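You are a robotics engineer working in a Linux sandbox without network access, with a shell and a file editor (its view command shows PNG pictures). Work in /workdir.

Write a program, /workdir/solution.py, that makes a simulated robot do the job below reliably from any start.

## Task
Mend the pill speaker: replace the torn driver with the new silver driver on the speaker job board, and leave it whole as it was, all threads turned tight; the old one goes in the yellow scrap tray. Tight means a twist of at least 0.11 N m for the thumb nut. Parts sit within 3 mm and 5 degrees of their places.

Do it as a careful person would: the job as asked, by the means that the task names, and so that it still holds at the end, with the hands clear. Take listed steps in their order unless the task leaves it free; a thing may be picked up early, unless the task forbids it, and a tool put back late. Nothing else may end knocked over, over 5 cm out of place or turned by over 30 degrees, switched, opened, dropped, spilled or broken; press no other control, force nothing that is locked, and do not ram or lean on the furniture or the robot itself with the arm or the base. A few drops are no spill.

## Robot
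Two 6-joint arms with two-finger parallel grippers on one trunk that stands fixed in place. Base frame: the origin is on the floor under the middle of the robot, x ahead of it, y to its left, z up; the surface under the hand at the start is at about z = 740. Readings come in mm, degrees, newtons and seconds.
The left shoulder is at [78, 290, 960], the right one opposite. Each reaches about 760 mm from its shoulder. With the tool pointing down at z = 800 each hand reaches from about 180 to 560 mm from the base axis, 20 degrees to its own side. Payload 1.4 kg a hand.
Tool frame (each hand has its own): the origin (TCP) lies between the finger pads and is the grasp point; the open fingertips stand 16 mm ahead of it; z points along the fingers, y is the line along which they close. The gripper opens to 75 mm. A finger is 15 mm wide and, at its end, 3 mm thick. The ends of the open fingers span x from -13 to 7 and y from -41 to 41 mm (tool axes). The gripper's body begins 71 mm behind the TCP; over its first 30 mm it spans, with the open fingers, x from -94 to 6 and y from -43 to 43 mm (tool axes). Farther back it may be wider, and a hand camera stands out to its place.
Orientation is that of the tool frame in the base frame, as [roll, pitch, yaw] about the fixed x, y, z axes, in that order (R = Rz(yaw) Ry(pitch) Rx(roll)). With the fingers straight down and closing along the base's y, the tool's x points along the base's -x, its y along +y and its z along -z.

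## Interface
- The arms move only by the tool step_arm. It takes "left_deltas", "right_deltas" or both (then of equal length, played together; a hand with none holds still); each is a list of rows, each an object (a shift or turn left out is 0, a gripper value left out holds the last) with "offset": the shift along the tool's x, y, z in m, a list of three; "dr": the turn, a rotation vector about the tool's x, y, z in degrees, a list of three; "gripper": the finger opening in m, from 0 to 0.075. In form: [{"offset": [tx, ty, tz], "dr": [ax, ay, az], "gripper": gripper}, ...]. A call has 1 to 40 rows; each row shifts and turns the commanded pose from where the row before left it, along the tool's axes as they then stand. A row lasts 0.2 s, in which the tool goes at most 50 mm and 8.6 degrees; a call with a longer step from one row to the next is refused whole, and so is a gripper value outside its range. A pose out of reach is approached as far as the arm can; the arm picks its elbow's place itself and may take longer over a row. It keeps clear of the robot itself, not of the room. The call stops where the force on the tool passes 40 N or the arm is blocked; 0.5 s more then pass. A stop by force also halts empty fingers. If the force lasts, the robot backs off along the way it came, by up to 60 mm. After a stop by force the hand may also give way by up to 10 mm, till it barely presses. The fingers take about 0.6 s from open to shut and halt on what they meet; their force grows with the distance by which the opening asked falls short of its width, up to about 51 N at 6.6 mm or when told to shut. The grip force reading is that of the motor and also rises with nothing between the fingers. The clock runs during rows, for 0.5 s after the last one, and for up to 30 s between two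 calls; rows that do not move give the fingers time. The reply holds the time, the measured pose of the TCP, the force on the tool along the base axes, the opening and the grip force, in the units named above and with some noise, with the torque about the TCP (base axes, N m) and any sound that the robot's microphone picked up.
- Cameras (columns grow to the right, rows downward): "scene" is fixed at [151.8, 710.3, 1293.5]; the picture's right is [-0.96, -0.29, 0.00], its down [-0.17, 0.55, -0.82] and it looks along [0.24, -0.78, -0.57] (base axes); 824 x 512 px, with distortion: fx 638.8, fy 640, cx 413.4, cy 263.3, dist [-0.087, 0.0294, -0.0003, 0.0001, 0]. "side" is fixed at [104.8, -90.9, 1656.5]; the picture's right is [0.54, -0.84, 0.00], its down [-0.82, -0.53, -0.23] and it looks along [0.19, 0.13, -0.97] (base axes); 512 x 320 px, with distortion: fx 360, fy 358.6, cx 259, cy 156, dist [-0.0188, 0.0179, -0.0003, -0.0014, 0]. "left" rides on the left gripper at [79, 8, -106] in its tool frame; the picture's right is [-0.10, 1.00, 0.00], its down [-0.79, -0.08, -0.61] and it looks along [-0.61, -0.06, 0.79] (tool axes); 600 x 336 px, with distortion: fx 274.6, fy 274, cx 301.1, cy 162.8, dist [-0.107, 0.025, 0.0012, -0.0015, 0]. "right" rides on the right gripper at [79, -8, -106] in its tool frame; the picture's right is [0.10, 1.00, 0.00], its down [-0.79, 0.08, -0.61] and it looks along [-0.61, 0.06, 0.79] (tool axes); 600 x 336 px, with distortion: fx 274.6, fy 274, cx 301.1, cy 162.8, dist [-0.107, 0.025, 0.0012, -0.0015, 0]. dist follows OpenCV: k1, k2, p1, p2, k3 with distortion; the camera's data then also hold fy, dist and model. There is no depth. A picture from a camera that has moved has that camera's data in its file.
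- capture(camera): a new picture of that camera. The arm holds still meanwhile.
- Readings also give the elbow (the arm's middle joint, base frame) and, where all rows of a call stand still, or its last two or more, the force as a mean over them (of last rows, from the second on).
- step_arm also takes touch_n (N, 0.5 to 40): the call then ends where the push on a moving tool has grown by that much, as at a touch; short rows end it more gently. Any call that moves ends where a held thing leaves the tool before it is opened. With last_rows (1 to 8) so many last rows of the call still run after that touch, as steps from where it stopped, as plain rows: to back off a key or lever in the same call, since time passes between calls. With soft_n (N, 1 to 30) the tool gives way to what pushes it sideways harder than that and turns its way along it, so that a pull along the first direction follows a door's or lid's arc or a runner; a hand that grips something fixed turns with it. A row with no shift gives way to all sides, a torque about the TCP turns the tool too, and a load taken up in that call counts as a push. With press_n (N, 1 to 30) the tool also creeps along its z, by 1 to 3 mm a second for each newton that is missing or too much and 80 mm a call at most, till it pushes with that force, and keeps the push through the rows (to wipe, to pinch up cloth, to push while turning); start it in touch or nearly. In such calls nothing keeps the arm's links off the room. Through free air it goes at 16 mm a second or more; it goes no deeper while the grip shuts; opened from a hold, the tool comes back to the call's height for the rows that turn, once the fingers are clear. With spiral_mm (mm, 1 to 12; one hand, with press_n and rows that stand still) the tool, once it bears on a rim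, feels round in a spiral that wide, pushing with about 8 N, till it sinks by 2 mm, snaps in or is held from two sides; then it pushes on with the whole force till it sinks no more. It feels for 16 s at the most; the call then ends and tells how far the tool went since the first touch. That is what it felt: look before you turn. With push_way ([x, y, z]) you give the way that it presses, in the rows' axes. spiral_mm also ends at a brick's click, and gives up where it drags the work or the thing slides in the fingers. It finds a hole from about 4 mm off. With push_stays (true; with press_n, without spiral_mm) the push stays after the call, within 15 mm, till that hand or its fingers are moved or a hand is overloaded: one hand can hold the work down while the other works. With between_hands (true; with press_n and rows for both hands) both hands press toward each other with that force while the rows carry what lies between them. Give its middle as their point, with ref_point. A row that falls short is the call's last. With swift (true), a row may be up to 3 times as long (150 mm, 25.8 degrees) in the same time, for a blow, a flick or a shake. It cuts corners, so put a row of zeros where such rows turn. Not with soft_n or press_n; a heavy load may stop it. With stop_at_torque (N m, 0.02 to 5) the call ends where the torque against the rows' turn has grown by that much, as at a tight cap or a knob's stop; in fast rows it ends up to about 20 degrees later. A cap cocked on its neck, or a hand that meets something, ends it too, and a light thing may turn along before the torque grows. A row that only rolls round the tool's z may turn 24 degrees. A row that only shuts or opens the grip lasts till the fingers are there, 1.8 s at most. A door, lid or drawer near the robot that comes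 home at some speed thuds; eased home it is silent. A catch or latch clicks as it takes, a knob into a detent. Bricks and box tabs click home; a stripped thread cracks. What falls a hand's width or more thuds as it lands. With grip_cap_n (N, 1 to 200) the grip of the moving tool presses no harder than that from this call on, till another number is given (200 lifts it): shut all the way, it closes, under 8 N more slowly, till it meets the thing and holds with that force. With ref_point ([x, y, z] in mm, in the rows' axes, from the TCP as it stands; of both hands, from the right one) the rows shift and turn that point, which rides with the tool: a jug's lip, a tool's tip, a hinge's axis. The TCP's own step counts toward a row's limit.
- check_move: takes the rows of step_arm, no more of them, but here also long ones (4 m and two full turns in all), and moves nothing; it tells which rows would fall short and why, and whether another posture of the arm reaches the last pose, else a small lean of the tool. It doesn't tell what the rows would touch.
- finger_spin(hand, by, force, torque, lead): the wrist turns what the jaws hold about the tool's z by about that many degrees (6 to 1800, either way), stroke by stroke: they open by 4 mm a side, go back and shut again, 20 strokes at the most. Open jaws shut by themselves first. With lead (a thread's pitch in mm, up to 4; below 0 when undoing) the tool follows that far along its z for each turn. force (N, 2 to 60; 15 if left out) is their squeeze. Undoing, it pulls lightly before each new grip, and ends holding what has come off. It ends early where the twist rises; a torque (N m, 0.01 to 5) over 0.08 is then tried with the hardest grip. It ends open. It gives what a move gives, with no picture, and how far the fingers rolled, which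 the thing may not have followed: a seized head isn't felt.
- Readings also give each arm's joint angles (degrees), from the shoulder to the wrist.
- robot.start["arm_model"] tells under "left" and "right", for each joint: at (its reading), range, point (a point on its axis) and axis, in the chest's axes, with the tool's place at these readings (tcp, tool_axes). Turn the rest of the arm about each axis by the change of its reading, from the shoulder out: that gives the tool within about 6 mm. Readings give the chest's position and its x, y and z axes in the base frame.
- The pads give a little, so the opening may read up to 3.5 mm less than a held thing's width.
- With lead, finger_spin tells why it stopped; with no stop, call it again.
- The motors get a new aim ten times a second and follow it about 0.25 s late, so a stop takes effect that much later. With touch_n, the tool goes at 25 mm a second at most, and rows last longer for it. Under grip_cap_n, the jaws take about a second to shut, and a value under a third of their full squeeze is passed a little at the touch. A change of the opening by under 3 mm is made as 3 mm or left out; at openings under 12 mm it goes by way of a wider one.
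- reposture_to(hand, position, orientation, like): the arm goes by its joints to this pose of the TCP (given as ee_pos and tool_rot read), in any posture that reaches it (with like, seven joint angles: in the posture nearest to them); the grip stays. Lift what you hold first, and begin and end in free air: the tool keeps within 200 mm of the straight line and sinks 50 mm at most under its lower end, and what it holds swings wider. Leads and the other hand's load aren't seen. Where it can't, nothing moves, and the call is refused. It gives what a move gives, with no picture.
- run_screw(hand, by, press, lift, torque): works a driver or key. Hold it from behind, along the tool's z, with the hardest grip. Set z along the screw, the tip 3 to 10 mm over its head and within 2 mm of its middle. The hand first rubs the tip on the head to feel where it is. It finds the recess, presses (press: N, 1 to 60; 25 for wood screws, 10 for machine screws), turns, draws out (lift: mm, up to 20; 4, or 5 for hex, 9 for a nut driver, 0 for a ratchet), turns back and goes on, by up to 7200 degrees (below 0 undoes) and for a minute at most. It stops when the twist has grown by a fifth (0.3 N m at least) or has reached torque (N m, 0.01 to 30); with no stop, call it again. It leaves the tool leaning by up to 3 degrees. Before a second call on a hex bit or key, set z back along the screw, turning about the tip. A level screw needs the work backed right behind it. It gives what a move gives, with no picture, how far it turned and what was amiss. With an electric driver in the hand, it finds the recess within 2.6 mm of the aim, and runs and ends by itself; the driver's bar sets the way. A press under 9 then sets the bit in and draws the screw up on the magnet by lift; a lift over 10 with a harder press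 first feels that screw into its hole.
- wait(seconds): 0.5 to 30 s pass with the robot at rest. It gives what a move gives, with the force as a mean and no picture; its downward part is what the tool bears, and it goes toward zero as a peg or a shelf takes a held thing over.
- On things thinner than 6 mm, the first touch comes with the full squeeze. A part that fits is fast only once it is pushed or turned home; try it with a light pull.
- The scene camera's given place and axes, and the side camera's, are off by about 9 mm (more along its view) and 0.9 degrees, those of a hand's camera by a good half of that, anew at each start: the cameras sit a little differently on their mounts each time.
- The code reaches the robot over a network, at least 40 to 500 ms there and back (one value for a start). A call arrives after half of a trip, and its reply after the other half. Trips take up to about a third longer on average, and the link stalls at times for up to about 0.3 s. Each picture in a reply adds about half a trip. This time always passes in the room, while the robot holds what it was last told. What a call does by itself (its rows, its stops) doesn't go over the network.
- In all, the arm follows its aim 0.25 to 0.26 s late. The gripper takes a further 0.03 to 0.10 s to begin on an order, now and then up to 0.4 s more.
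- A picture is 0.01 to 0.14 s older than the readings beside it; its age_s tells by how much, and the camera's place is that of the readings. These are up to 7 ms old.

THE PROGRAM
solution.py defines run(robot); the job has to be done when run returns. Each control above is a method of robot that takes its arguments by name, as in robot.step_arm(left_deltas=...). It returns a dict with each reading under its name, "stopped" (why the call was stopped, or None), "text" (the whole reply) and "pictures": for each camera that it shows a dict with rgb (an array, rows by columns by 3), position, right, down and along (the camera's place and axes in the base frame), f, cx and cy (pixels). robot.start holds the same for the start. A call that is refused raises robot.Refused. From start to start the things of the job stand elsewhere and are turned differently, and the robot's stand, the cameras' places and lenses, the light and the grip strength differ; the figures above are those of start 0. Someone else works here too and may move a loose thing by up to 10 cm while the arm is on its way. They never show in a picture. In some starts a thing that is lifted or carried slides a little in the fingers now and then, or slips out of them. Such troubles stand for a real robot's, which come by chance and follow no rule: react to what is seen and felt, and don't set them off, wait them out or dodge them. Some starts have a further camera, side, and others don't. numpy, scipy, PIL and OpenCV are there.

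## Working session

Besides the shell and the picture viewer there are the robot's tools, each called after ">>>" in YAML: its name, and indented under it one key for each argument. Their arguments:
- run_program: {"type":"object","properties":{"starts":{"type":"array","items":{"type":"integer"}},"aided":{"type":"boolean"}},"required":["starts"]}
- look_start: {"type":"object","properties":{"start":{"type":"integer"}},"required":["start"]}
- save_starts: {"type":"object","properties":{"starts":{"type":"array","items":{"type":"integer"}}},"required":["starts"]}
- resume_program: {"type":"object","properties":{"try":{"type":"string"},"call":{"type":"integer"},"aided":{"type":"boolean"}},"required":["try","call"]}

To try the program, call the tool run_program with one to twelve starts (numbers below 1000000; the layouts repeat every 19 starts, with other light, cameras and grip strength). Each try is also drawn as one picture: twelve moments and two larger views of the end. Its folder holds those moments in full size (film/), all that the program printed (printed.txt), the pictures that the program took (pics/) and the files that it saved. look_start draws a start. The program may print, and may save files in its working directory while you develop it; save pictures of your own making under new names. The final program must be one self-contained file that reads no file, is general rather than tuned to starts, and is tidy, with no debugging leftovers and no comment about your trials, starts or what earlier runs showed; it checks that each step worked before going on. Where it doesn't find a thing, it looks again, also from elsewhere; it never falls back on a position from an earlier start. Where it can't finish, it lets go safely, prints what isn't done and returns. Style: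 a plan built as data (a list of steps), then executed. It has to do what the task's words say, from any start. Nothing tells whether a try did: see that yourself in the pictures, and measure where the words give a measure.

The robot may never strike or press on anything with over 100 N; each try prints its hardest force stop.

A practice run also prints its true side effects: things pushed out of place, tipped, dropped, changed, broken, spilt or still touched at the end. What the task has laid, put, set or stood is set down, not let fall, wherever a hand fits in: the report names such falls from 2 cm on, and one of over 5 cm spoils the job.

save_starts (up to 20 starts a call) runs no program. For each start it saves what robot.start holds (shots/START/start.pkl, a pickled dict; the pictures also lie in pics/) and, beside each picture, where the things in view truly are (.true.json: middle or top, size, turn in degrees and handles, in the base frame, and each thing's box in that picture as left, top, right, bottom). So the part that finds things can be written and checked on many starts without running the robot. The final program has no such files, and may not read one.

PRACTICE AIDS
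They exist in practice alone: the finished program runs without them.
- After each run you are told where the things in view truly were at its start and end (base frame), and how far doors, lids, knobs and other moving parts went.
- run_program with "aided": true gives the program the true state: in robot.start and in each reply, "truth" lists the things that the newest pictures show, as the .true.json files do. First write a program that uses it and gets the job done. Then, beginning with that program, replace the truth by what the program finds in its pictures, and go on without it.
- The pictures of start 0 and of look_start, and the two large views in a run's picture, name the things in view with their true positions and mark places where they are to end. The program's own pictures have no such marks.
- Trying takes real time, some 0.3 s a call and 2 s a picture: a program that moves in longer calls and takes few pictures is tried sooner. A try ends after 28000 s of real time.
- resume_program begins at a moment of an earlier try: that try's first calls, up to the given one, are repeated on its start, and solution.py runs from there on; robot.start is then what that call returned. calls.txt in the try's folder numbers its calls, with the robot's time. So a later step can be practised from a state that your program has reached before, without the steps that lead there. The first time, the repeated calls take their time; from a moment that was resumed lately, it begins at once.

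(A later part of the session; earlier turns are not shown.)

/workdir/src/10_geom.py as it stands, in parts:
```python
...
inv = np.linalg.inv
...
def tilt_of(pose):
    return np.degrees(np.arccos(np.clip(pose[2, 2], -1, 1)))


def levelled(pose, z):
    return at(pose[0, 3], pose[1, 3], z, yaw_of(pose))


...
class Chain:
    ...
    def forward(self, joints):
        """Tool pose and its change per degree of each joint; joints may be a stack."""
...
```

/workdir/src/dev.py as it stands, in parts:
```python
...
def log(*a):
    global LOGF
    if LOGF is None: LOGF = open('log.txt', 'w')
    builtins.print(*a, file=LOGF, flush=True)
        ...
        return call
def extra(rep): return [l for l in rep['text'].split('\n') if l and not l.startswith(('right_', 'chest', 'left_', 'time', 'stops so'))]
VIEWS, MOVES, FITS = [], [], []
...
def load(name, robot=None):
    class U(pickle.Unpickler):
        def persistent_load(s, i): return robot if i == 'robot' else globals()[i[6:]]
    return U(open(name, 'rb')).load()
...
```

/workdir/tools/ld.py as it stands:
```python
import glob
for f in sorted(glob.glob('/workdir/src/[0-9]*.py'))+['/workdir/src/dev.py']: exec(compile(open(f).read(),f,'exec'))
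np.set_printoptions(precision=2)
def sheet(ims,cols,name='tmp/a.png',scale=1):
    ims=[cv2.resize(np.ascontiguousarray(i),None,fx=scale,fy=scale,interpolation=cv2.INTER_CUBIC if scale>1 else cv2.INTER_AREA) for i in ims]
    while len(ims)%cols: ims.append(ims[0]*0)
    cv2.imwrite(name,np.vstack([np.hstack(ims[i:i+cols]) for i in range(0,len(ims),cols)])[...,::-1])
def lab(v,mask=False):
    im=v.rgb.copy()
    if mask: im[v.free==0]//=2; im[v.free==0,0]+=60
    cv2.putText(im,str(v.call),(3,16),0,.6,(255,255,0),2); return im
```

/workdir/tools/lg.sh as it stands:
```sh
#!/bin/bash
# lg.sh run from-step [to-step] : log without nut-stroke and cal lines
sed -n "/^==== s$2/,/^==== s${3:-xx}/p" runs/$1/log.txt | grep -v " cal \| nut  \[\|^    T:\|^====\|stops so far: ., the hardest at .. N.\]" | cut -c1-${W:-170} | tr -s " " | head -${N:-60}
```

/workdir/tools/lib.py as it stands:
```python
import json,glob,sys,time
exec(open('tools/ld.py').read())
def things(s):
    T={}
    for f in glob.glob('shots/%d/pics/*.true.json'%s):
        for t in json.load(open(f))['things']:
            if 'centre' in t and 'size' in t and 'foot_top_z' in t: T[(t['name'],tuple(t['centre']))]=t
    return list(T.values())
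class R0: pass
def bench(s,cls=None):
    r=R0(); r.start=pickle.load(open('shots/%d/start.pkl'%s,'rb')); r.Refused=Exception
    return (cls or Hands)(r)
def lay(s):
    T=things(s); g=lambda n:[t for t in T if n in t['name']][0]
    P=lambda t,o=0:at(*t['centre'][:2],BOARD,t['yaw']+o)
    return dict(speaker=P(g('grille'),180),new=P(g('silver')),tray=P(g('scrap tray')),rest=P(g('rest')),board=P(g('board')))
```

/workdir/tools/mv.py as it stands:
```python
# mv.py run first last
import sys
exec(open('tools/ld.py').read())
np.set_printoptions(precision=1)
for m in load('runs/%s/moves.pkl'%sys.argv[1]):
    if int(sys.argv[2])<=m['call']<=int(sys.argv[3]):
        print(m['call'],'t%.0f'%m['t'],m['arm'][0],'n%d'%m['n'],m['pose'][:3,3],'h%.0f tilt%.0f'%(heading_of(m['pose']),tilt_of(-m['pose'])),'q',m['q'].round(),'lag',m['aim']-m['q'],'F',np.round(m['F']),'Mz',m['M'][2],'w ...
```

```bash
cd /workdir && N=40 tools/lg.sh 038_start7 03; python tools/mv.py 038_start7 128 150 | cut -c1-210; cat tools/t24.py
```

```text
# bring the speaker within reach of both arms
 choose_place c58 t94
 -> [343.5 35.5] 60 worker left holder left cpu 27.0
 pick c58 t94 speaker left ease 20
 ! 59 step_arm None ["left joints allow a turn about the tool's z of: [50.0, -190.0]"]
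 c60 l speaker [376.1 88.3 748.7] 85.1 d [ 0.1 -0. -0.3 -0. 0.2 -0. ] ag 0.00
 ! 61 step_arm None ["left joints allow a turn about the tool's z of: [50.0, -190.0]"]
 ! 62 step_arm None ["left joints allow a turn about the tool's z of: [50.0, -190.0]"]
 ! 63 step_arm None ["left joints allow a turn about the tool's z of: [50.0, -190.0]"]
 ! 64 step_arm None ["left joints allow a turn about the tool's z of: [50.0, -190.0]"]
 ! 65 step_arm None ["left joints allow a turn about the tool's z of: [50.0, -190.0]"]
 ! 67 step_arm None ["left joints allow a turn about the tool's z of: [50.0, -190.0]"]
 put c67 t138 left [343.5 35.5 749. ] 60
 ! 68 step_arm None ["left joints allow a turn about the tool's z of: [40.0, -200.0]"]
 ! 70 step_arm None ["left joints allow a turn about the tool's z of: [40.0, -200.0]"]
 ! 71 step_arm None ["left joints allow a turn about the tool's z of: [40.0, -200.0]"]
 ! 72 step_arm None ["left joints allow a turn about the tool's z of: [40.0, -200.0]"]
 ! 73 step_arm None ["left joints allow a turn about the tool's z of: [30.0, -200.0]"]
 ! 74 step_arm None ["left joints allow a turn about the tool's z of: [40.0, -200.0]"]
 c75 l speaker [342. 36.4 748.6] 59.9 d [-0. -0.1 -0.4 -0.1 0.4 0.1] ag 0.00
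 learn_arms c75 t149
 ! 76 step_arm None ["left joints allow a turn about the tool's z of: [110.0, -130.0]"]
 ! 78 step_arm None ["left joints allow a turn about the tool's z of: [60.0, -180.0]"]
 ! 80 step_arm None ["left joints allow a turn about the tool's z of: [20.0, -220.0]"]
 ! 82 step_arm None ["left joints allow a turn about the tool's z of: [80.0, -160.0]"]
 ! 84 step_arm None ["left joints allow a turn about the tool's z of: [140.0, -100.0]"]
 ! 86 step_arm None ["left joints allow a turn about the tool's z of: [110.0, -140.0]"]
 ! 87 step_arm None ["right joints allow a turn about the tool's z of: [120.0, -120.0]"]
 ! 89 step_arm None ["right joints allow a turn about the tool's z of: [170.0, -70.0]"]
 ! 91 step_arm None ["right joints allow a turn about the tool's z of: [210.0, -30.0]"]
 ! 93 step_arm None ["right joints allow a turn about the tool's z of: [150.0, -80.0]"]
 ! 95 step_arm None ["right joints allow a turn about the tool's z of: [90.0, -150.0]"]
 ! 97 step_arm None ["right joints allow a turn about the tool's z of: [40.0, -200.0]"]
 ! 99 step_arm None ["right joints allow a turn about the tool's z of: [50.0, -180.0]"]
 ! 101 step_arm None ["right joints allow a turn about the tool's z of: [210.0, -20.0]"]
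 ! 103 step_arm None ["right joints allow a turn about the tool's z of: [20.0, -220.0]"]
 ! 105 step_arm None ["right joints allow a turn about the tool's z of: [130.0, -120.0]"]
 ! 106 step_arm None ["left joints allow a turn about the tool's z of: [130.0, -100.0]"]
 c106 reset left lag [ 0.2 2. -2.9 2. -0.5 0.9]
 ! 108 step_arm None ["left joints allow a turn about the tool's z of: [130.0, -100.0]"]
128 t262 l n13 [269.6 320.9 959.6] h0 tilt0 q [ -4.   0. 110.  74.  91. -10.] lag [-0.2  0.8 -0.8  0.2  0.5 -0.6] F [-3. -0. -2.] Mz -0.01 w 74.9 travel/park/cross 
129 t264 r n4 [ 266.4 -296.5  952.8] h0 tilt5 q [  1.   0. 111.  73.  90.   1.] lag [-0.4  0.1 -0.5  0.6 -0.9  0. ] F [-3.  0. -2.] Mz 0.07 w 74.9 overview/travel/cross 
131 t266 r n6 [ 369.5 -299.3  954.6] h0 tilt0 q [ 0. 18. 89. 72. 90.  0.] lag [-0.7  0.5 -0.4  0.2 -0.8 -0.6] F [-5.  1. -2.] Mz -0.05 w 74.9 overview/travel/cross 
133 t268 r n7 [ 359.4 -126.3  957.3] h1 tilt5 q [28. 20. 85. 69. 92. 28.] lag [-0.2  0.8 -0.2 -0.9  0.9  0.8] F [-5. -4. -2.] Mz 0.07 w 74.9 overview/travel/cross 
135 t270 r n6 [ 262.6 -109.   954.6] h0 tilt5 q [37. 12. 97. 74. 87. 37.] lag [-0.2 -1.4  0.6  0.3 -0.8  0.6] F [4. 3. 1.] Mz 0.06 w 74.9 overview/travel/cross 
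137 t274 r n13 [291.  -31.4 954.9] h50 tilt15 q [50. 13. 94. 57. 90.  1.] lag [ 0.4 -1.3  0.6 -0.8 -0.5 -0.7] F [3. 4. 2.] Mz -0.05 w 74.9 overview/travel/cross 
139 t283 r n13 [ 267.5 -324.4  958.3] h-1 tilt1 q [ -5.  -4. 113.  71.  90.  -5.] lag [ 0.1  0.7 -1.   0.5  0.5 -0.4] F [-4.  2. -2.] Mz -0.06 w 74.9 travel/park/cross 
140 t286 l n11 [353.1  23.8 862.6] h-43 tilt0 q [43. 45. 68. 70. 90. -7.] lag [ 0.1  1.2 -1.   0.4 -0.4 -0.4] F [-5.  5. -1.] Mz 0.05 w 74.9 vantage/travel/cross 
142 t291 l n20 [355.5  67.3 825.2] h-119 tilt36 q [ 28.  34.  97.  54.  54. -97.] lag [-0.1  0.9  0.1 -0.5 -1.  -0.6] F [1. 0. 3.] Mz 0.03 w 74.9 pull_grille/cross 
143 t293 l n7 [359.6  68.7 821.4] h-120 tilt36 q [ 28.  35.  97.  53.  54. -99.] lag [ 0.3  0.9  0.5 -0.8  0.9  0.8] F [-0.  2.  2.] Mz -0.03 w 74.9 pull_grille/approach 
144 t295 l n7 [358.8  68.9 766.1] h-120 tilt36 q [ 28.  42. 100.  44.  54. -99.] lag [ 0.2  0.9  0.8 -1.3  0.7  0.7] F [1. 0. 5.] Mz 0.0 w 74.9 pull_grille 
145 t300 r n19 [324.4   4.7 841.3] h60 tilt44 q [ 47.  14. 132. -11.  81.  -8.] lag [ 0.3  0.3  0.5 -0.8 -0.6 -0.7] F [-1. -1.  2.] Mz -0.06 w 74.9 pull_grille/cross 
146 t302 r n7 [325.8   5.7 830.1] h60 tilt45 q [ 47.  16. 133. -14.  81.  -8.] lag [ 0.4  0.7  0.8 -1.2  1.1  0.9] F [ 0. -1.  2.] Mz 0.06 w 74.9 pull_grille/approach 
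147 t304 r n5 [325.1   5.1 800.1] h60 tilt45 q [ 47.  22. 135. -22.  81.  -8.] lag [ 0.3  0.8  0.7 -1.5  1.   0.8] F [ 1. -0.  2.] Mz 0.08 w 74.9 pull_grille 
148 t305 l n1 [360.   68.7 765.8] h-120 tilt36 q [ 28.  42. 101.  43.  54. -99.] lag [ 0.3  1.   0.6 -0.7  0.8  0.6] F [0. 1. 4.] Mz -0.04 w 57.7 pull_grille/close_on/grip 
149 t307 r n1 [324.    5.9 799.8] h60 tilt45 q [ 47.  22. 135. -22.  81.  -8.] lag [ 0.2  0.8  0.6 -1.3  1.   0.6] F [ 2. -2.  4.] Mz 0.25 w 57.0 pull_grille/close_on/grip 
exec(open('tools/lib.py').read())
def setup(s):
    b=bench(s,Job); T=lay(s)
    b.speaker.pose=T['speaker']; b.tray.pose=T['tray']; b.parts['new driver'].pose=T['new']
    pose=T['board']; pose=pose@at(yaw=-90*round(yaw_of(pose)/90))
    width,length=330,660
    b.board=pose,np.array([165,330.])
    b.clutter=[(b.board[0] @ at(x, y), half, BOARD + 35) for x, y, half in ((width / 2 + 118, 0, (100, 600)), (0, length / 2 + 118, (400, 100)), (0, -length / 2 - 118, (400, 100)))]
    b.clutter.append((T['rest']@at(yaw=-90*round(yaw_of(T['rest'])/90)),(59,33),BOARD+18))
    b.nearest(b.speaker.pose,b.arms)[0].learned=True
    return b
def P(p): return np.round(np.c_[(520-p[:,1])*.55,(680-p[:,0])*.55]).astype(np.int32)
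def box(im,pose,half,c,t=1): cv2.polylines(im,[P(placed(pose,[[a*half[0],b*half[1],0] for a,b in ((1,1),(1,-1),(-1,-1),(-1,1))]))],True,c,t)
def picture(b,s,place):
    im=np.full((300,500,3),255,np.uint8); box(im,*b.board,(150,150,150))
    for p,h,_ in b.blocks(): box(im,p,h,(0,0,0))
    if place is not None: box(im,place,(115,29),(255,0,0),2)
    for q in b.parts.values():
        if q.spot is not None:
            box(im,q.spot,np.array(q.size[:2])/2,(0,0,255)); cv2.putText(im,q.name[:3],tuple(P(q.spot[None,:3,3])[0].tolist()),0,.4,(0,120,0))
    cv2.putText(im,'%d w:%s h:%s'%(s,b.worker and b.worker.side[0],b.holder and b.holder.side[0]),(3,16),0,.6,(0,0,0),2)
    return im
if __name__=='__main__':
  ims=[]
  for s in map(int,sys.argv[1:]):
    b=setup(s); t=time.time(); place=None
    try:
        place=b.choose_place(); t=time.time()-t
        start=b.speaker.pose; ce=b.carries(place[None])[1][0]; b.speaker.pose=place
        out=[]
        for n in ('torn driver','new driver'):
            q=b.parts[n]; w=b.direct(b.takers(q),b.givers(q)); out.append('%s:%s'%(n[:4],'relay' if w is None else '%s%.0f'%(w.arm.side[0],w.ease)))
        print(s,'%.1fs'%t,'move',gap(start,place)[[0,1,5]].round(),'carry %.0f pull %.0f allot %.0f'%(ce,b.pull()[0],b.reallot()),b.worker.side,*out)
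        b.speaker.pose=start
    except Trouble as e: print(s,e)
    ims.append(picture(b,s,place))
  sheet(ims,4 if len(ims)>9 else 3,name='tmp/p%s.png'%sys.argv[1])
```

```bash
cd /workdir && sed -i "s/'time', 'stops so'))\]/'time', 'stops so')) and 'joints allow' not in l]/" src/dev.py && sed -i 's/grep -v " cal /grep -v "joints allow a turn[^"]*"]$\\| cal /' tools/lg.sh; cat > tools/lg.sh <<'E'
#!/bin/bash
# lg.sh run from-step [to-step] : log without nut-stroke and cal lines
sed -n "/^==== s$2/,/^==== s${3:-xx}/p" runs/$1/log.txt | grep -v 'None ..[a-z]* joints allow\| cal \| nut  \[\|^    T:\|^====\|stops so far: ., the hardest at .. N.\]' | cut -c1-${W:-170} | tr -s " " | head -${N:-60}
E
N=30 W=250 tools/lg.sh 038_start7 04; sed -n '150,153p' runs/038_start7/calls.txt | cut -c1-600; python - <<'E'
exec(open('tools/ld.py').read())
for run in ('038_start7','034_start2','034_start4','033_start0','033_start5','033_start11'):
    b=load('runs/%s/s04.pkl'%run); M=[m for m in load('runs/%s/moves.pkl'%run) if 'pull_grille/close_on' in m['who']][:2]
    A={a.side:a for a in b.arms}; P=[A[m['arm']].chain.forward(m['q'])[0] for m in M]
    print(run,M[0]['arm'],'read gap',(inv(levelled(P[0],0))@P[1]-inv(levelled(P[0],0))@P[0])[:3,3],'leans',[round(tilt_of(-p),1) for p in P],M[0]['q'].round(),M[1]['q'].round())
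E
ls runs/038_start7/film | head -20
```

```text
# pull the grille off
 reallot c138 t274
 -> 11.841372165429988 cpu 2.1
 pull_grille c138 t274
 c141 l speaker [342.8 37.2 749.1] 60.1 d [0.6 0.6 0.1 0.1 0.2 0. ] ag 0.00
 ! 154 step_arm None ['right hand out of reach, approached as far as the arm can: row 3 (row 3: the arm would meet the other arm; short by 5.0 mm and 1.0 degrees)', "left joints allow a turn about the tool's z of: [0.0, 0.0]", "right joints allow a
 ! 155 step_arm stopped in row 2 (left hand): the arm was blocked (arm near the other arm); the commanded pose is now the measured one ["left joints allow a turn about the tool's z of: [10.0, -220.0]", "right joints allow a turn about the tool's z 
 TROUBLE the arms stopped in row 2 (left hand): the arm was blocked (arm near the other arm) @ <module>:75/take_out:1820/pull_grille:1630/together:958
 regroup c155 t316
 search c161 t325 speaker
 c164 l speaker [342.7 37.1 749.2] 60.2 d [-0. -0. 0.2 0.2 -0. 0.1] ag 0.00
 -> True cpu 0.2 [342.7 37.1 749.2] 60
 search c164 t334 new driver
 -> True cpu 0.5 [279.5 300.2 749.7] 116
 survey c166 t338
 reallot c187 t369
 -> 11.52529111761136 cpu 2.3
 pull_grille c187 t369
 c190 l speaker [343.3 37.5 749.2] 60.2 d [0.6 0.4 0.2 0. 0.2 0. ] ag 0.00
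 ! 204 step_arm stopped in row 4 (left hand): the arm was blocked (arm near the other arm); the commanded pose is now the measured one ["left joints allow a turn about the tool's z of: [10.0, -220.0]", "right joints allow a turn about the tool's z 
 TROUBLE the arms stopped in row 4 (left hand): the arm was blocked (arm near the other arm) @ <module>:75/take_out:1820/pull_grille:1630/together:958
 regroup c204 t410
 search c210 t419 speaker
 c213 l speaker [343. 37.4 749.3] 60.4 d [-0.4 -0.1 0.3 0.1 -0.1 0.2] ag 0.00
 -> True cpu 0.2 [343. 37.4 749.3] 60
 search c213 t429 new driver
 -> True cpu 0.5 [279.4 300.9 749.8] 116
 survey c215 t434
 reallot c236 t464
 -> 11.306811609465086 cpu 2.4
150 308.6 s step_arm
151 310.4 s step_arm
152 312.2 s step_arm
153 314.0 s step_arm
038_start7 left read gap [-66.88   3.91  39.7 ] leans [np.float64(36.5), np.float64(45.9)] [ 28.  42. 101.  43.  54. -99.] [ 47.  22. 135. -22.  81.  -8.]
034_start2 right read gap [-59.92   1.16  24.4 ] leans [np.float64(36.8), np.float64(45.6)] [ 45.  59.  67.  31.  60. -57.] [  6.  22. 129.  10.  47. -62.]
034_start4 right read gap [-72.49  -8.4   29.8 ] leans [np.float64(35.0), np.float64(44.9)] [ 59.  49.  89.  12.  72. -23.] [ -4.  16. 138.  35.  46. -97.]
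033_start0 left read gap [-73.25   0.41  40.3 ] leans [np.float64(34.3), np.float64(43.4)] [  6.  35. 114.  31.  56. -80.] [ 46.  50.  80.  16.  60. -35.]
033_start5 right read gap [-60.     6.06  22.8 ] leans [np.float64(38.7), np.float64(46.4)] [ 43.  51.  83.  17.  63. -44.] [  8.  30. 115.  25.  44. -77.]
033_start11 right read gap [-63.53  -1.8   28.  ] leans [np.float64(36.9), np.float64(46.7)] [ 52.  59.  68.  28.  62. -46.] [ -3.  16. 139.  15.  44. -71.]
00_0s.png
01_26s.png
02_47s.png
03_80s.png
04_124s.png
05_157s.png
06_191s.png
07_245s.png
08_291s.png
09_363s.png
10_429s.png
11_506s.png
```

```bash
cd /workdir; wc -l src/*.py
```

```text
   130 src/10_geom.py
   195 src/20_view.py
   127 src/25_fit.py
    36 src/27_map.py
   254 src/30_arm.py
    95 src/40_parts.py
   121 src/50_bench.py
   301 src/52_eyes.py
   171 src/55_plan.py
   354 src/60_skills.py
   158 src/70_job.py
   152 src/dev.py
  2094 total
```

```bash
cd /workdir; cat src/10_geom.py src/30_arm.py
```

```text
from collections import namedtuple
from itertools import permutations

import cv2
import numpy as np
from scipy import ndimage as ndi
from scipy.optimize import least_squares
from scipy.spatial import cKDTree
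from scipy.spatial.transform import Rotation

inv = np.linalg.inv
norm = np.linalg.norm


class Trouble(Exception):
    """A step could not be done."""


class Blocked(Trouble):
    """An arm didn't get where it was sent."""


# ---------------------------------------------------------------- poses (4 x 4, mm, degrees)

def pose_of(position, rotation):
    pose = np.eye(4)
    pose[:3, :3], pose[:3, 3] = rotation, position
    return pose


def at(x=0.0, y=0.0, z=0.0, yaw=0.0):
    """Pose of a level thing; arrays give a stack of poses."""
    x, y, z, yaw = np.broadcast_arrays(x, y, z, np.radians(yaw))
    pose = np.zeros(x.shape + (4, 4))
    pose[..., 0, 0] = pose[..., 1, 1] = np.cos(yaw)
    pose[..., 1, 0], pose[..., 0, 1] = np.sin(yaw), -np.sin(yaw)
    pose[..., 2, 2] = pose[..., 3, 3] = 1
    pose[..., :3, 3] = np.stack([x, y, z], -1)
    return pose


def hand_at(x=0.0, y=0.0, z=0.0, heading=0.0, lean=0.0):
    """Tool pointing down, its camera looking toward heading, its fingers leaning that way."""
    tilt = Rotation.from_euler("y", 180 - lean, degrees=True).as_matrix()
    return at(x, y, z, heading) @ pose_of(0, tilt)


def yaw_of(pose):
    return np.degrees(np.arctan2(pose[..., 1, 0], pose[..., 0, 0]))


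def heading_of(tool):
    return np.degrees(np.arctan2(-tool[..., 0, 1], tool[..., 1, 1]))


def tilt_of(pose):
    return np.degrees(np.arccos(np.clip(pose[2, 2], -1, 1)))


def levelled(pose, z):
    return at(pose[0, 3], pose[1, 3], z, yaw_of(pose))


def raised(pose, height):
    return at(z=height) @ pose


def placed(pose, points):
    return np.asarray(points, float) @ pose[:3, :3].T + pose[:3, 3]


def gap(start, end):
    """Shift and rotation vector from one pose to another, along the base axes."""
    turn = end[..., :3, :3] @ np.swapaxes(start[..., :3, :3], -1, -2)
    vector = Rotation.from_matrix(turn.reshape(-1, 3, 3)).as_rotvec(degrees=True)
    return np.concatenate([end[..., :3, 3] - start[..., :3, 3], vector.reshape(turn.shape[:-1])], -1)


def nudged(pose, step):
    """The pose moved by a step as gap gives it."""
    turn = Rotation.from_rotvec(step[3:], degrees=True).as_matrix()
    return pose_of(pose[:3, 3] + step[:3], turn @ pose[:3, :3])


def wrapped(angle, period=360.0):
    return (angle + period / 2) % period - period / 2


class Chain:
    """The six moving joints of an arm, as the robot's own model gives them."""
    USED = [0, 1, 3, 4, 5, 6]

    def __init__(self, model, chest):
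        self.zero = np.array(model["at"])[self.USED]
        self.low, self.high = np.array(model["range"])[self.USED].T
        self.points = placed(chest, model["point"])[self.USED]
        axes = np.array(model["axis"])[self.USED] @ chest[:3, :3].T
        self.axes = axes / norm(axes, axis=1)[:, None]
        self.tool = chest @ pose_of(model["tcp"], Rotation.from_matrix(np.array(model["tool_axes"]).T).as_matrix())
        self.twists = np.zeros((6, 4, 4))
        for twist, axis, point in zip(self.twists, self.axes, self.points):
            twist[:3, :3], twist[:3, 3] = np.cross(np.eye(3), axis), np.cross(point, axis)

    def forward(self, joints):
        """Tool pose and its change per degree of each joint; joints may be a stack."""
        angles = np.radians(joints - self.zero)[..., None, None]
        pose, axes, points = np.broadcast_to(np.eye(4), angles.shape[:-3] + (4, 4)), [], []
        for k, twist in enumerate(self.twists):
            axes.append(pose[..., :3, :3] @ self.axes[k])
            points.append(pose[..., :3, :3] @ self.points[k] + pose[..., :3, 3])
            angle = angles[..., k, :, :]
            pose = pose @ (np.eye(4) + np.sin(angle) * twist + (1 - np.cos(angle)) * (twist @ twist))
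        pose = pose @ self.tool
        axes, points = np.stack(axes, -2), np.stack(points, -2)
        shifts = np.radians(np.cross(axes, pose[..., None, :3, 3] - points))
        return pose, np.swapaxes(np.concatenate([shifts, axes], -1), -1, -2)

    def inverse(self, goal, joints, rounds=12):
        """Joints for a pose, found from the given ones on, and how far they miss it."""
        weight = np.array([1, 1, 1, 3, 3, 3.0])
        joints = np.broadcast_to(joints, goal.shape[:-2] + (6,)).astype(float)
        for _ in range(rounds):
            pose, slope = self.forward(joints)
            miss, slope = gap(pose, goal) * weight, slope * weight[:, None]
            if abs(miss).max() < 1e-3:
                break
            back = np.swapaxes(slope, -1, -2)
            step = np.linalg.solve(back @ slope + 0.003 * np.eye(6), back @ miss[..., None])[..., 0]
            joints = joints + step / np.maximum(1, abs(step).max(-1, keepdims=True) / 25)
        return joints, norm(miss, axis=-1)


# ---------------------------------------------------------------- arms

FRICTION = np.array([0.3, 0.85, 0.85, 0.6, 0.65, 0.55])     # degrees a joint trails its aim, as a rule
STIFFNESS = np.radians([80, 80, 80, 10, 10, 10])            # N m per degree
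POSTURE = np.array([0, 30, 75, 72, 90, 0.0])
STILL = {"offset": [0, 0, 0]}
WRIST = np.array([-44, 0, -190.0])                          # in the tool frame
PLAY = np.array([0.17, 0.04, 0.02, 0.03, 0.06, 0.03])       # degrees a link trails its motor


def tool_reading(reply, side):
    return pose_of(reply[side + "_ee_pos"],
                   Rotation.from_euler("xyz", reply[side + "_tool_rot"], degrees=True).as_matrix())


def camera_reading(picture):
    axes = np.array([picture["right"], picture["down"], picture["along"]]).T
    return pose_of(picture["position"], Rotation.from_matrix(axes).as_matrix())


class Arm:
    """One arm: its readings, its calibration, and moves that allow for its soft joints."""

    def __init__(self, robot, side):
        start = robot.start
        self.robot, self.side, self.sign = robot, side, 1 if side == "left" else -1
        self.chain = Chain(start["arm_model"][side], pose_of(start["chest position"], np.array(start["chest axes"]).T))
        self.set_errors(np.zeros((3, 6)))
        self.mount = self.given_mount = inv(tool_reading(start, side)) @ camera_reading(start["pictures"][side])
        self.load, self.droop, self.friction = np.zeros(6), np.zeros(6), FRICTION.copy()
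        self.other = self.part = None
        self.unsure = self.learned = self.parked = False
        self.note(start)
        self.aim = self.joints

    def note(self, reply):
        joints = np.array(reply[self.side + "_joint angles"])[Chain.USED]
        self.joints = self.chain.inverse(tool_reading(reply, self.side), joints)[0]
        if reply.get("stopped"):
            self.aim, self.unsure = self.joints, True
        self.width = reply[self.side + "_width"]
        self.twist = reply[self.side + "_moment"][2]

    def call(self, control, **arguments):
        reply = control(**arguments)
        self.note(reply)
        self.other.note(reply)
        return reply

    # -- where the links truly are

    def set_errors(self, errors):
        """Rows, each in units of its likely size: the joints' offsets, their sag, the tool's shift and the base's tilt."""
        self.errors = errors
        middle = at(400, 0, 800)
        self.base = middle @ nudged(np.eye(4), errors[2] * [0, 0, 0, 0.7, 0.7, 0.7]) @ inv(middle)

    def leverage(self, joints):
        """Per joint: how much more the wrist's weight bears on it than usual, and its turn per mm of the tool."""
        pose, slope = self.chain.forward(joints)
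        back = np.swapaxes(slope, -1, -2)
        lever = pose[..., None, :3, :3] @ np.array([-44, 0, -110.0])
        weight = np.degrees(back[..., 2]) + np.cross(back[..., 3:], lever)[..., 2]
        return weight / 100 + [0, 4, 2.6, 0, 0, 0], np.linalg.solve(back @ slope + 1e-4 * np.eye(6), back[..., :3])

    def links(self, joints, leverage=None):
        """The links' true angles at some readings. The shift fades as the arm stretches."""
        strain, turns = self.leverage(joints) if leverage is None else leverage
        shift = turns @ (self.errors[2, :3] * 20)
        shift /= np.maximum(1, norm(shift, axis=-1, keepdims=True) / 12)
        return joints + self.errors[0] * [0.6, 0.7, 0.7, 3, 1.5, 3] + self.errors[1] * strain * 0.3 + shift

    def trail(self):
        return PLAY * np.clip((self.aim - self.joints) / 0.3, -1, 1)

    @property
    def pose(self):
        return self.base @ self.chain.forward(self.links(self.joints) - self.trail())[0]

    def solve(self, poses, start=None):
        """Joint readings at which the tool truly stands at the poses, and the degrees left to the limits."""
        if start is None:
            start = np.broadcast_to(POSTURE, poses.shape[:-2] + (6,)).copy()
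            bearing = self.bearing(poses @ np.r_[WRIST, 1])
            start[..., 0] = bearing * self.chain.axes[0, 2]
            start[..., 5] = wrapped(bearing - heading_of(poses)) * self.chain.axes[0, 2]
        links, miss = self.chain.inverse(inv(self.base) @ poses, start)
        joints = links
        for _ in range(2 if len(poses) > 200 else 5):
            joints = joints + links - self.links(joints)
        room = np.minimum(joints - self.chain.low, self.chain.high - joints)
        room[..., 2] -= 15
        return joints, np.where(miss < 0.5, room.min(-1), -90)

    # -- moving

    def bend(self, joints, load):
        """How far the aim must lead the joints for the tool to give a force (N) and a torque (N m)."""
        slope = self.chain.forward(joints)[1]
        return np.einsum("...ij,i->...j", slope, load * np.r_[[np.degrees(1e-3)] * 3, 1, 1, 1]) / STIFFNESS

    def rows(self, aims, grip=None, swift=False):
        """Rows for step_arm that take the aim through these joint values."""
        rows, poses = [], self.chain.forward(np.vstack([self.aim, aims]))[0]
        for before, after in zip(poses, poses[1:]):
            whole = gap(before, after)
            parts = int(max(norm(whole[:3]) / 48, norm(whole[3:]) / 8.3) / (3 if swift else 1)) + 1
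            for part in range(parts):
                axes = nudged(before, whole * part / parts)[:3, :3]
                rows.append({"offset": (whole[:3] @ axes / parts / 1000).tolist(),
                             "dr": (whole[3:] @ axes / parts).tolist()})
        if grip is not None:
            rows[0]["gripper"] = grip / 1000
        self.aim, self.parked = aims[-1], False
        return rows

    def lead(self, poses):
        """Aims that take the tool through the poses, ahead of its friction and its load."""
        joints, room = self.solve(np.array(poses))
        if room[0] < -60:
            joints[0], room[0] = self.joints, 0
        met = np.nonzero(room > -60)[0]
        joints = np.array([np.interp(np.arange(len(poses)), met, column[met]) for column in joints.T]).T
        astray = (self.base @ self.chain.forward(self.links(joints))[0] - poses)[:, :3, 3]
        if room[-1] < -5 or astray[:, 2].min() < -15 or norm(astray, axis=1).max() > 80:
            raise Trouble(f"the {self.side} arm can't reach {poses[-1][:3, 3].round()}")
        way, ways, reached = np.clip((self.aim - self.joints - self.droop) / self.friction, -1, 1), [], joints[0]
        for target in joints[1:]:
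            moves = abs(target - reached) > 0.04
            way, reached = np.where(moves, np.sign(target - reached), way), np.where(moves, target, reached)
            ways.append(way)
        self.way = np.where(abs(joints[-1] - joints[max(-3, -len(joints))]) > 0.4, way, 0)
        aims = joints + np.array(ways[:1] + ways) * (self.friction + PLAY) + self.droop + self.bend(joints, self.load)
        return np.clip(aims, self.chain.low + 0.5, self.chain.high - 0.5)

    def bearing(self, point):
        way = np.asarray(point)[..., :2] - self.chain.points[0, :2]
        return np.degrees(np.arctan2(way[..., 1], way[..., 0]))

    def line(self, start, end, speed):
        """Poses after start up to end, so many mm apart, turning the way that the wrist can."""
        first, last = (self.bearing(pose[:3, 3]) + wrapped(heading_of(pose) - self.bearing(pose[:3, 3]))
                       for pose in (start, end))
        rest = gap(start, nudged(end, np.r_[0, 0, 0, 0, 0, first - last]))
        count = int(max(norm(rest[:3]) / speed, (norm(rest[3:]) + abs(last - first)) / min(7, speed / 3))) + 1
        return [nudged(nudged(start, rest * share), np.r_[0, 0, 0, 0, 0, (last - first) * share])
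                for share in np.arange(1, count + 1) / count]

    def path(self, goals, speed):
        poses = [self.pose]
        for goal in goals:
            poses += self.line(poses[-1], goal, speed)
        return self.lead(poses)

    def send(self, rows, rest=1, **options):
        rows = rows + [STILL] * rest
        for first in range(0, len(rows), 40):
            reply = self.call(self.robot.step_arm, **{self.side + "_deltas": rows[first:first + 40]}, **options)
            if reply["stopped"]:
                if "stop_at_torque" in options and "torque" in reply["stopped"]:
                    return True
                raise Trouble(f"the {self.side} arm {reply['stopped'].split(';')[0]}")
        if abs(self.aim - self.joints)[[0, 5]].max() > 12:
            self.aim, self.unsure = self.joints, True
            raise Trouble(f"the {self.side} arm fell short of its rows")
        return False

    def reset(self):
        """Tell the arm to stand where it is, so that its aim is known again."""
        pose = self.chain.forward(self.joints)[0]
        joints = self.joints
        self.call(self.robot.reposture_to, hand=self.side, position=pose[:3, 3].tolist(),
                  orientation=Rotation.from_matrix(pose[:3, :3]).as_euler("xyz", degrees=True).tolist(),
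                  like=np.insert(joints, 2, 0).tolist())
        self.aim, self.unsure = joints, False

    def move(self, *goals, speed=35, grip=None, rest=1, free=True):
        """Go through the goals; in free air, learn from the end how far the joints trail."""
        self.send(self.rows(self.path(goals, speed), grip), rest)
        if free and rest and self.followed(goals[-1]):
            surprise = np.clip(self.lag() - self.way * self.friction, -0.5, 0.5)
            self.droop = self.droop + 0.12 * surprise * abs(self.way)
            self.friction = np.maximum(0.1, self.friction + 0.12 * surprise * self.way)

    def lag(self):
        """How far friction keeps the joints from their aim, with the tool in free air."""
        return self.aim - self.joints - self.droop - self.bend(self.joints, self.load)

    def followed(self, goal, again=True):
        """Whether the joints are near their aim. If not, and the goal is close, it is tried once more."""
        if (abs(self.lag()) - self.friction).max() < 2:
            return True
        self.reset()
        if not again or norm(gap(goal, self.pose)[:3]) > 25:
            raise Blocked(f"the {self.side} arm is held back")
        self.send(self.rows(self.path([goal], 8)))
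        self.followed(goal, again=False)
        return False

    def approach(self, goal, tolerance):
        """Come down onto a pose, with every joint running in, and again with a trim till it is met."""
        target, above = self.solve(np.array([goal, raised(goal, 12)]))[0]
        way = np.where(target - above < -0.2, -1, 1)
        run = way * np.maximum(abs(target - above), [0.6, 0.6, 0.6, 1, 1, 1])
        middle, ahead, trim = target + self.droop + self.bend(target, self.load), way * (self.friction + PLAY), 0
        for attempt in range(6):
            back = middle - run - ahead
            self.send(self.rows(np.array([(self.aim + back) / 2, back, back]
                                         + [middle + ahead + trim - run * share for share in (0.75, 0.5, 0.25, 0)])))
            if not self.followed(goal):
                continue
            miss = gap(goal, self.pose)
            if max(norm(miss[:2]), abs(miss[2]) / 3, 1.5 * norm(miss[3:])) < tolerance * (1 + attempt / 8):
                break
            trim = np.clip(trim + (1 if attempt == 0 else 0.6) * (target - self.joints + self.trail()), -1, 1)

    def onward(self, drop, speed=3):
        """Go on straight down, keeping each joint's lead."""
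        start = self.pose
        joints = self.solve(np.array([start] + self.line(start, raised(start, -drop), speed)))[0]
        self.send(self.rows(self.aim + joints[1:] - joints[0]))

    def rise(self, height):
        """Go up; at the end of the arm's reach, toward the shoulder too."""
        pose = self.pose
        inward = (self.chain.points[0] - pose[:3, 3])[:2]
        goals = at(*np.outer(inward / norm(inward), [0, 10, 25, 50]), height) @ pose
        self.move(goals[(self.solve(goals)[1] > 0).argmax()], speed=8, free=False)

    def pushing(self, joints, force):
        """Rows that make the tool, held at these joints, push upward with a force (downward below 0)."""
        aim = joints + self.droop + self.bend(joints, np.array([0, 0, force, 0, 0, 0.0]))
        return self.rows(self.aim + np.outer([0.25, 0.5, 0.75, 1], aim - self.aim))

    def grip(self, width, force=200):
        self.send([{"gripper": width / 1000}], rest=0, grip_cap_n=force)

    # -- looking

    def look(self):
        """A picture of the hand's camera, with the gripper masked out."""
        picture = self.robot.capture(camera=self.side)["pictures"][self.side]
        self.joints = self.chain.inverse(camera_reading(picture) @ inv(self.given_mount), self.joints)[0]
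        tool = self.pose
        view = View(picture, tool @ self.mount)
        view.tool, view.joints, view.trail, view.arm = tool, self.joints, self.trail(), self.side
        outline = np.vstack([FINGER, [[5, 0, -50], [5, 30, -62], [-55, 25, -62]]]) + [0, self.width / 2, 0]
        for side in (1, -1):
            view.hide(placed(tool, outline[:7] * [1, side, 1]))
            view.hide(placed(tool, outline[[0, 1, 6, 7, 8, 9, 10]] * [1, side, 1]))
        view.free[258:, 100:500] = 0
        return view
```

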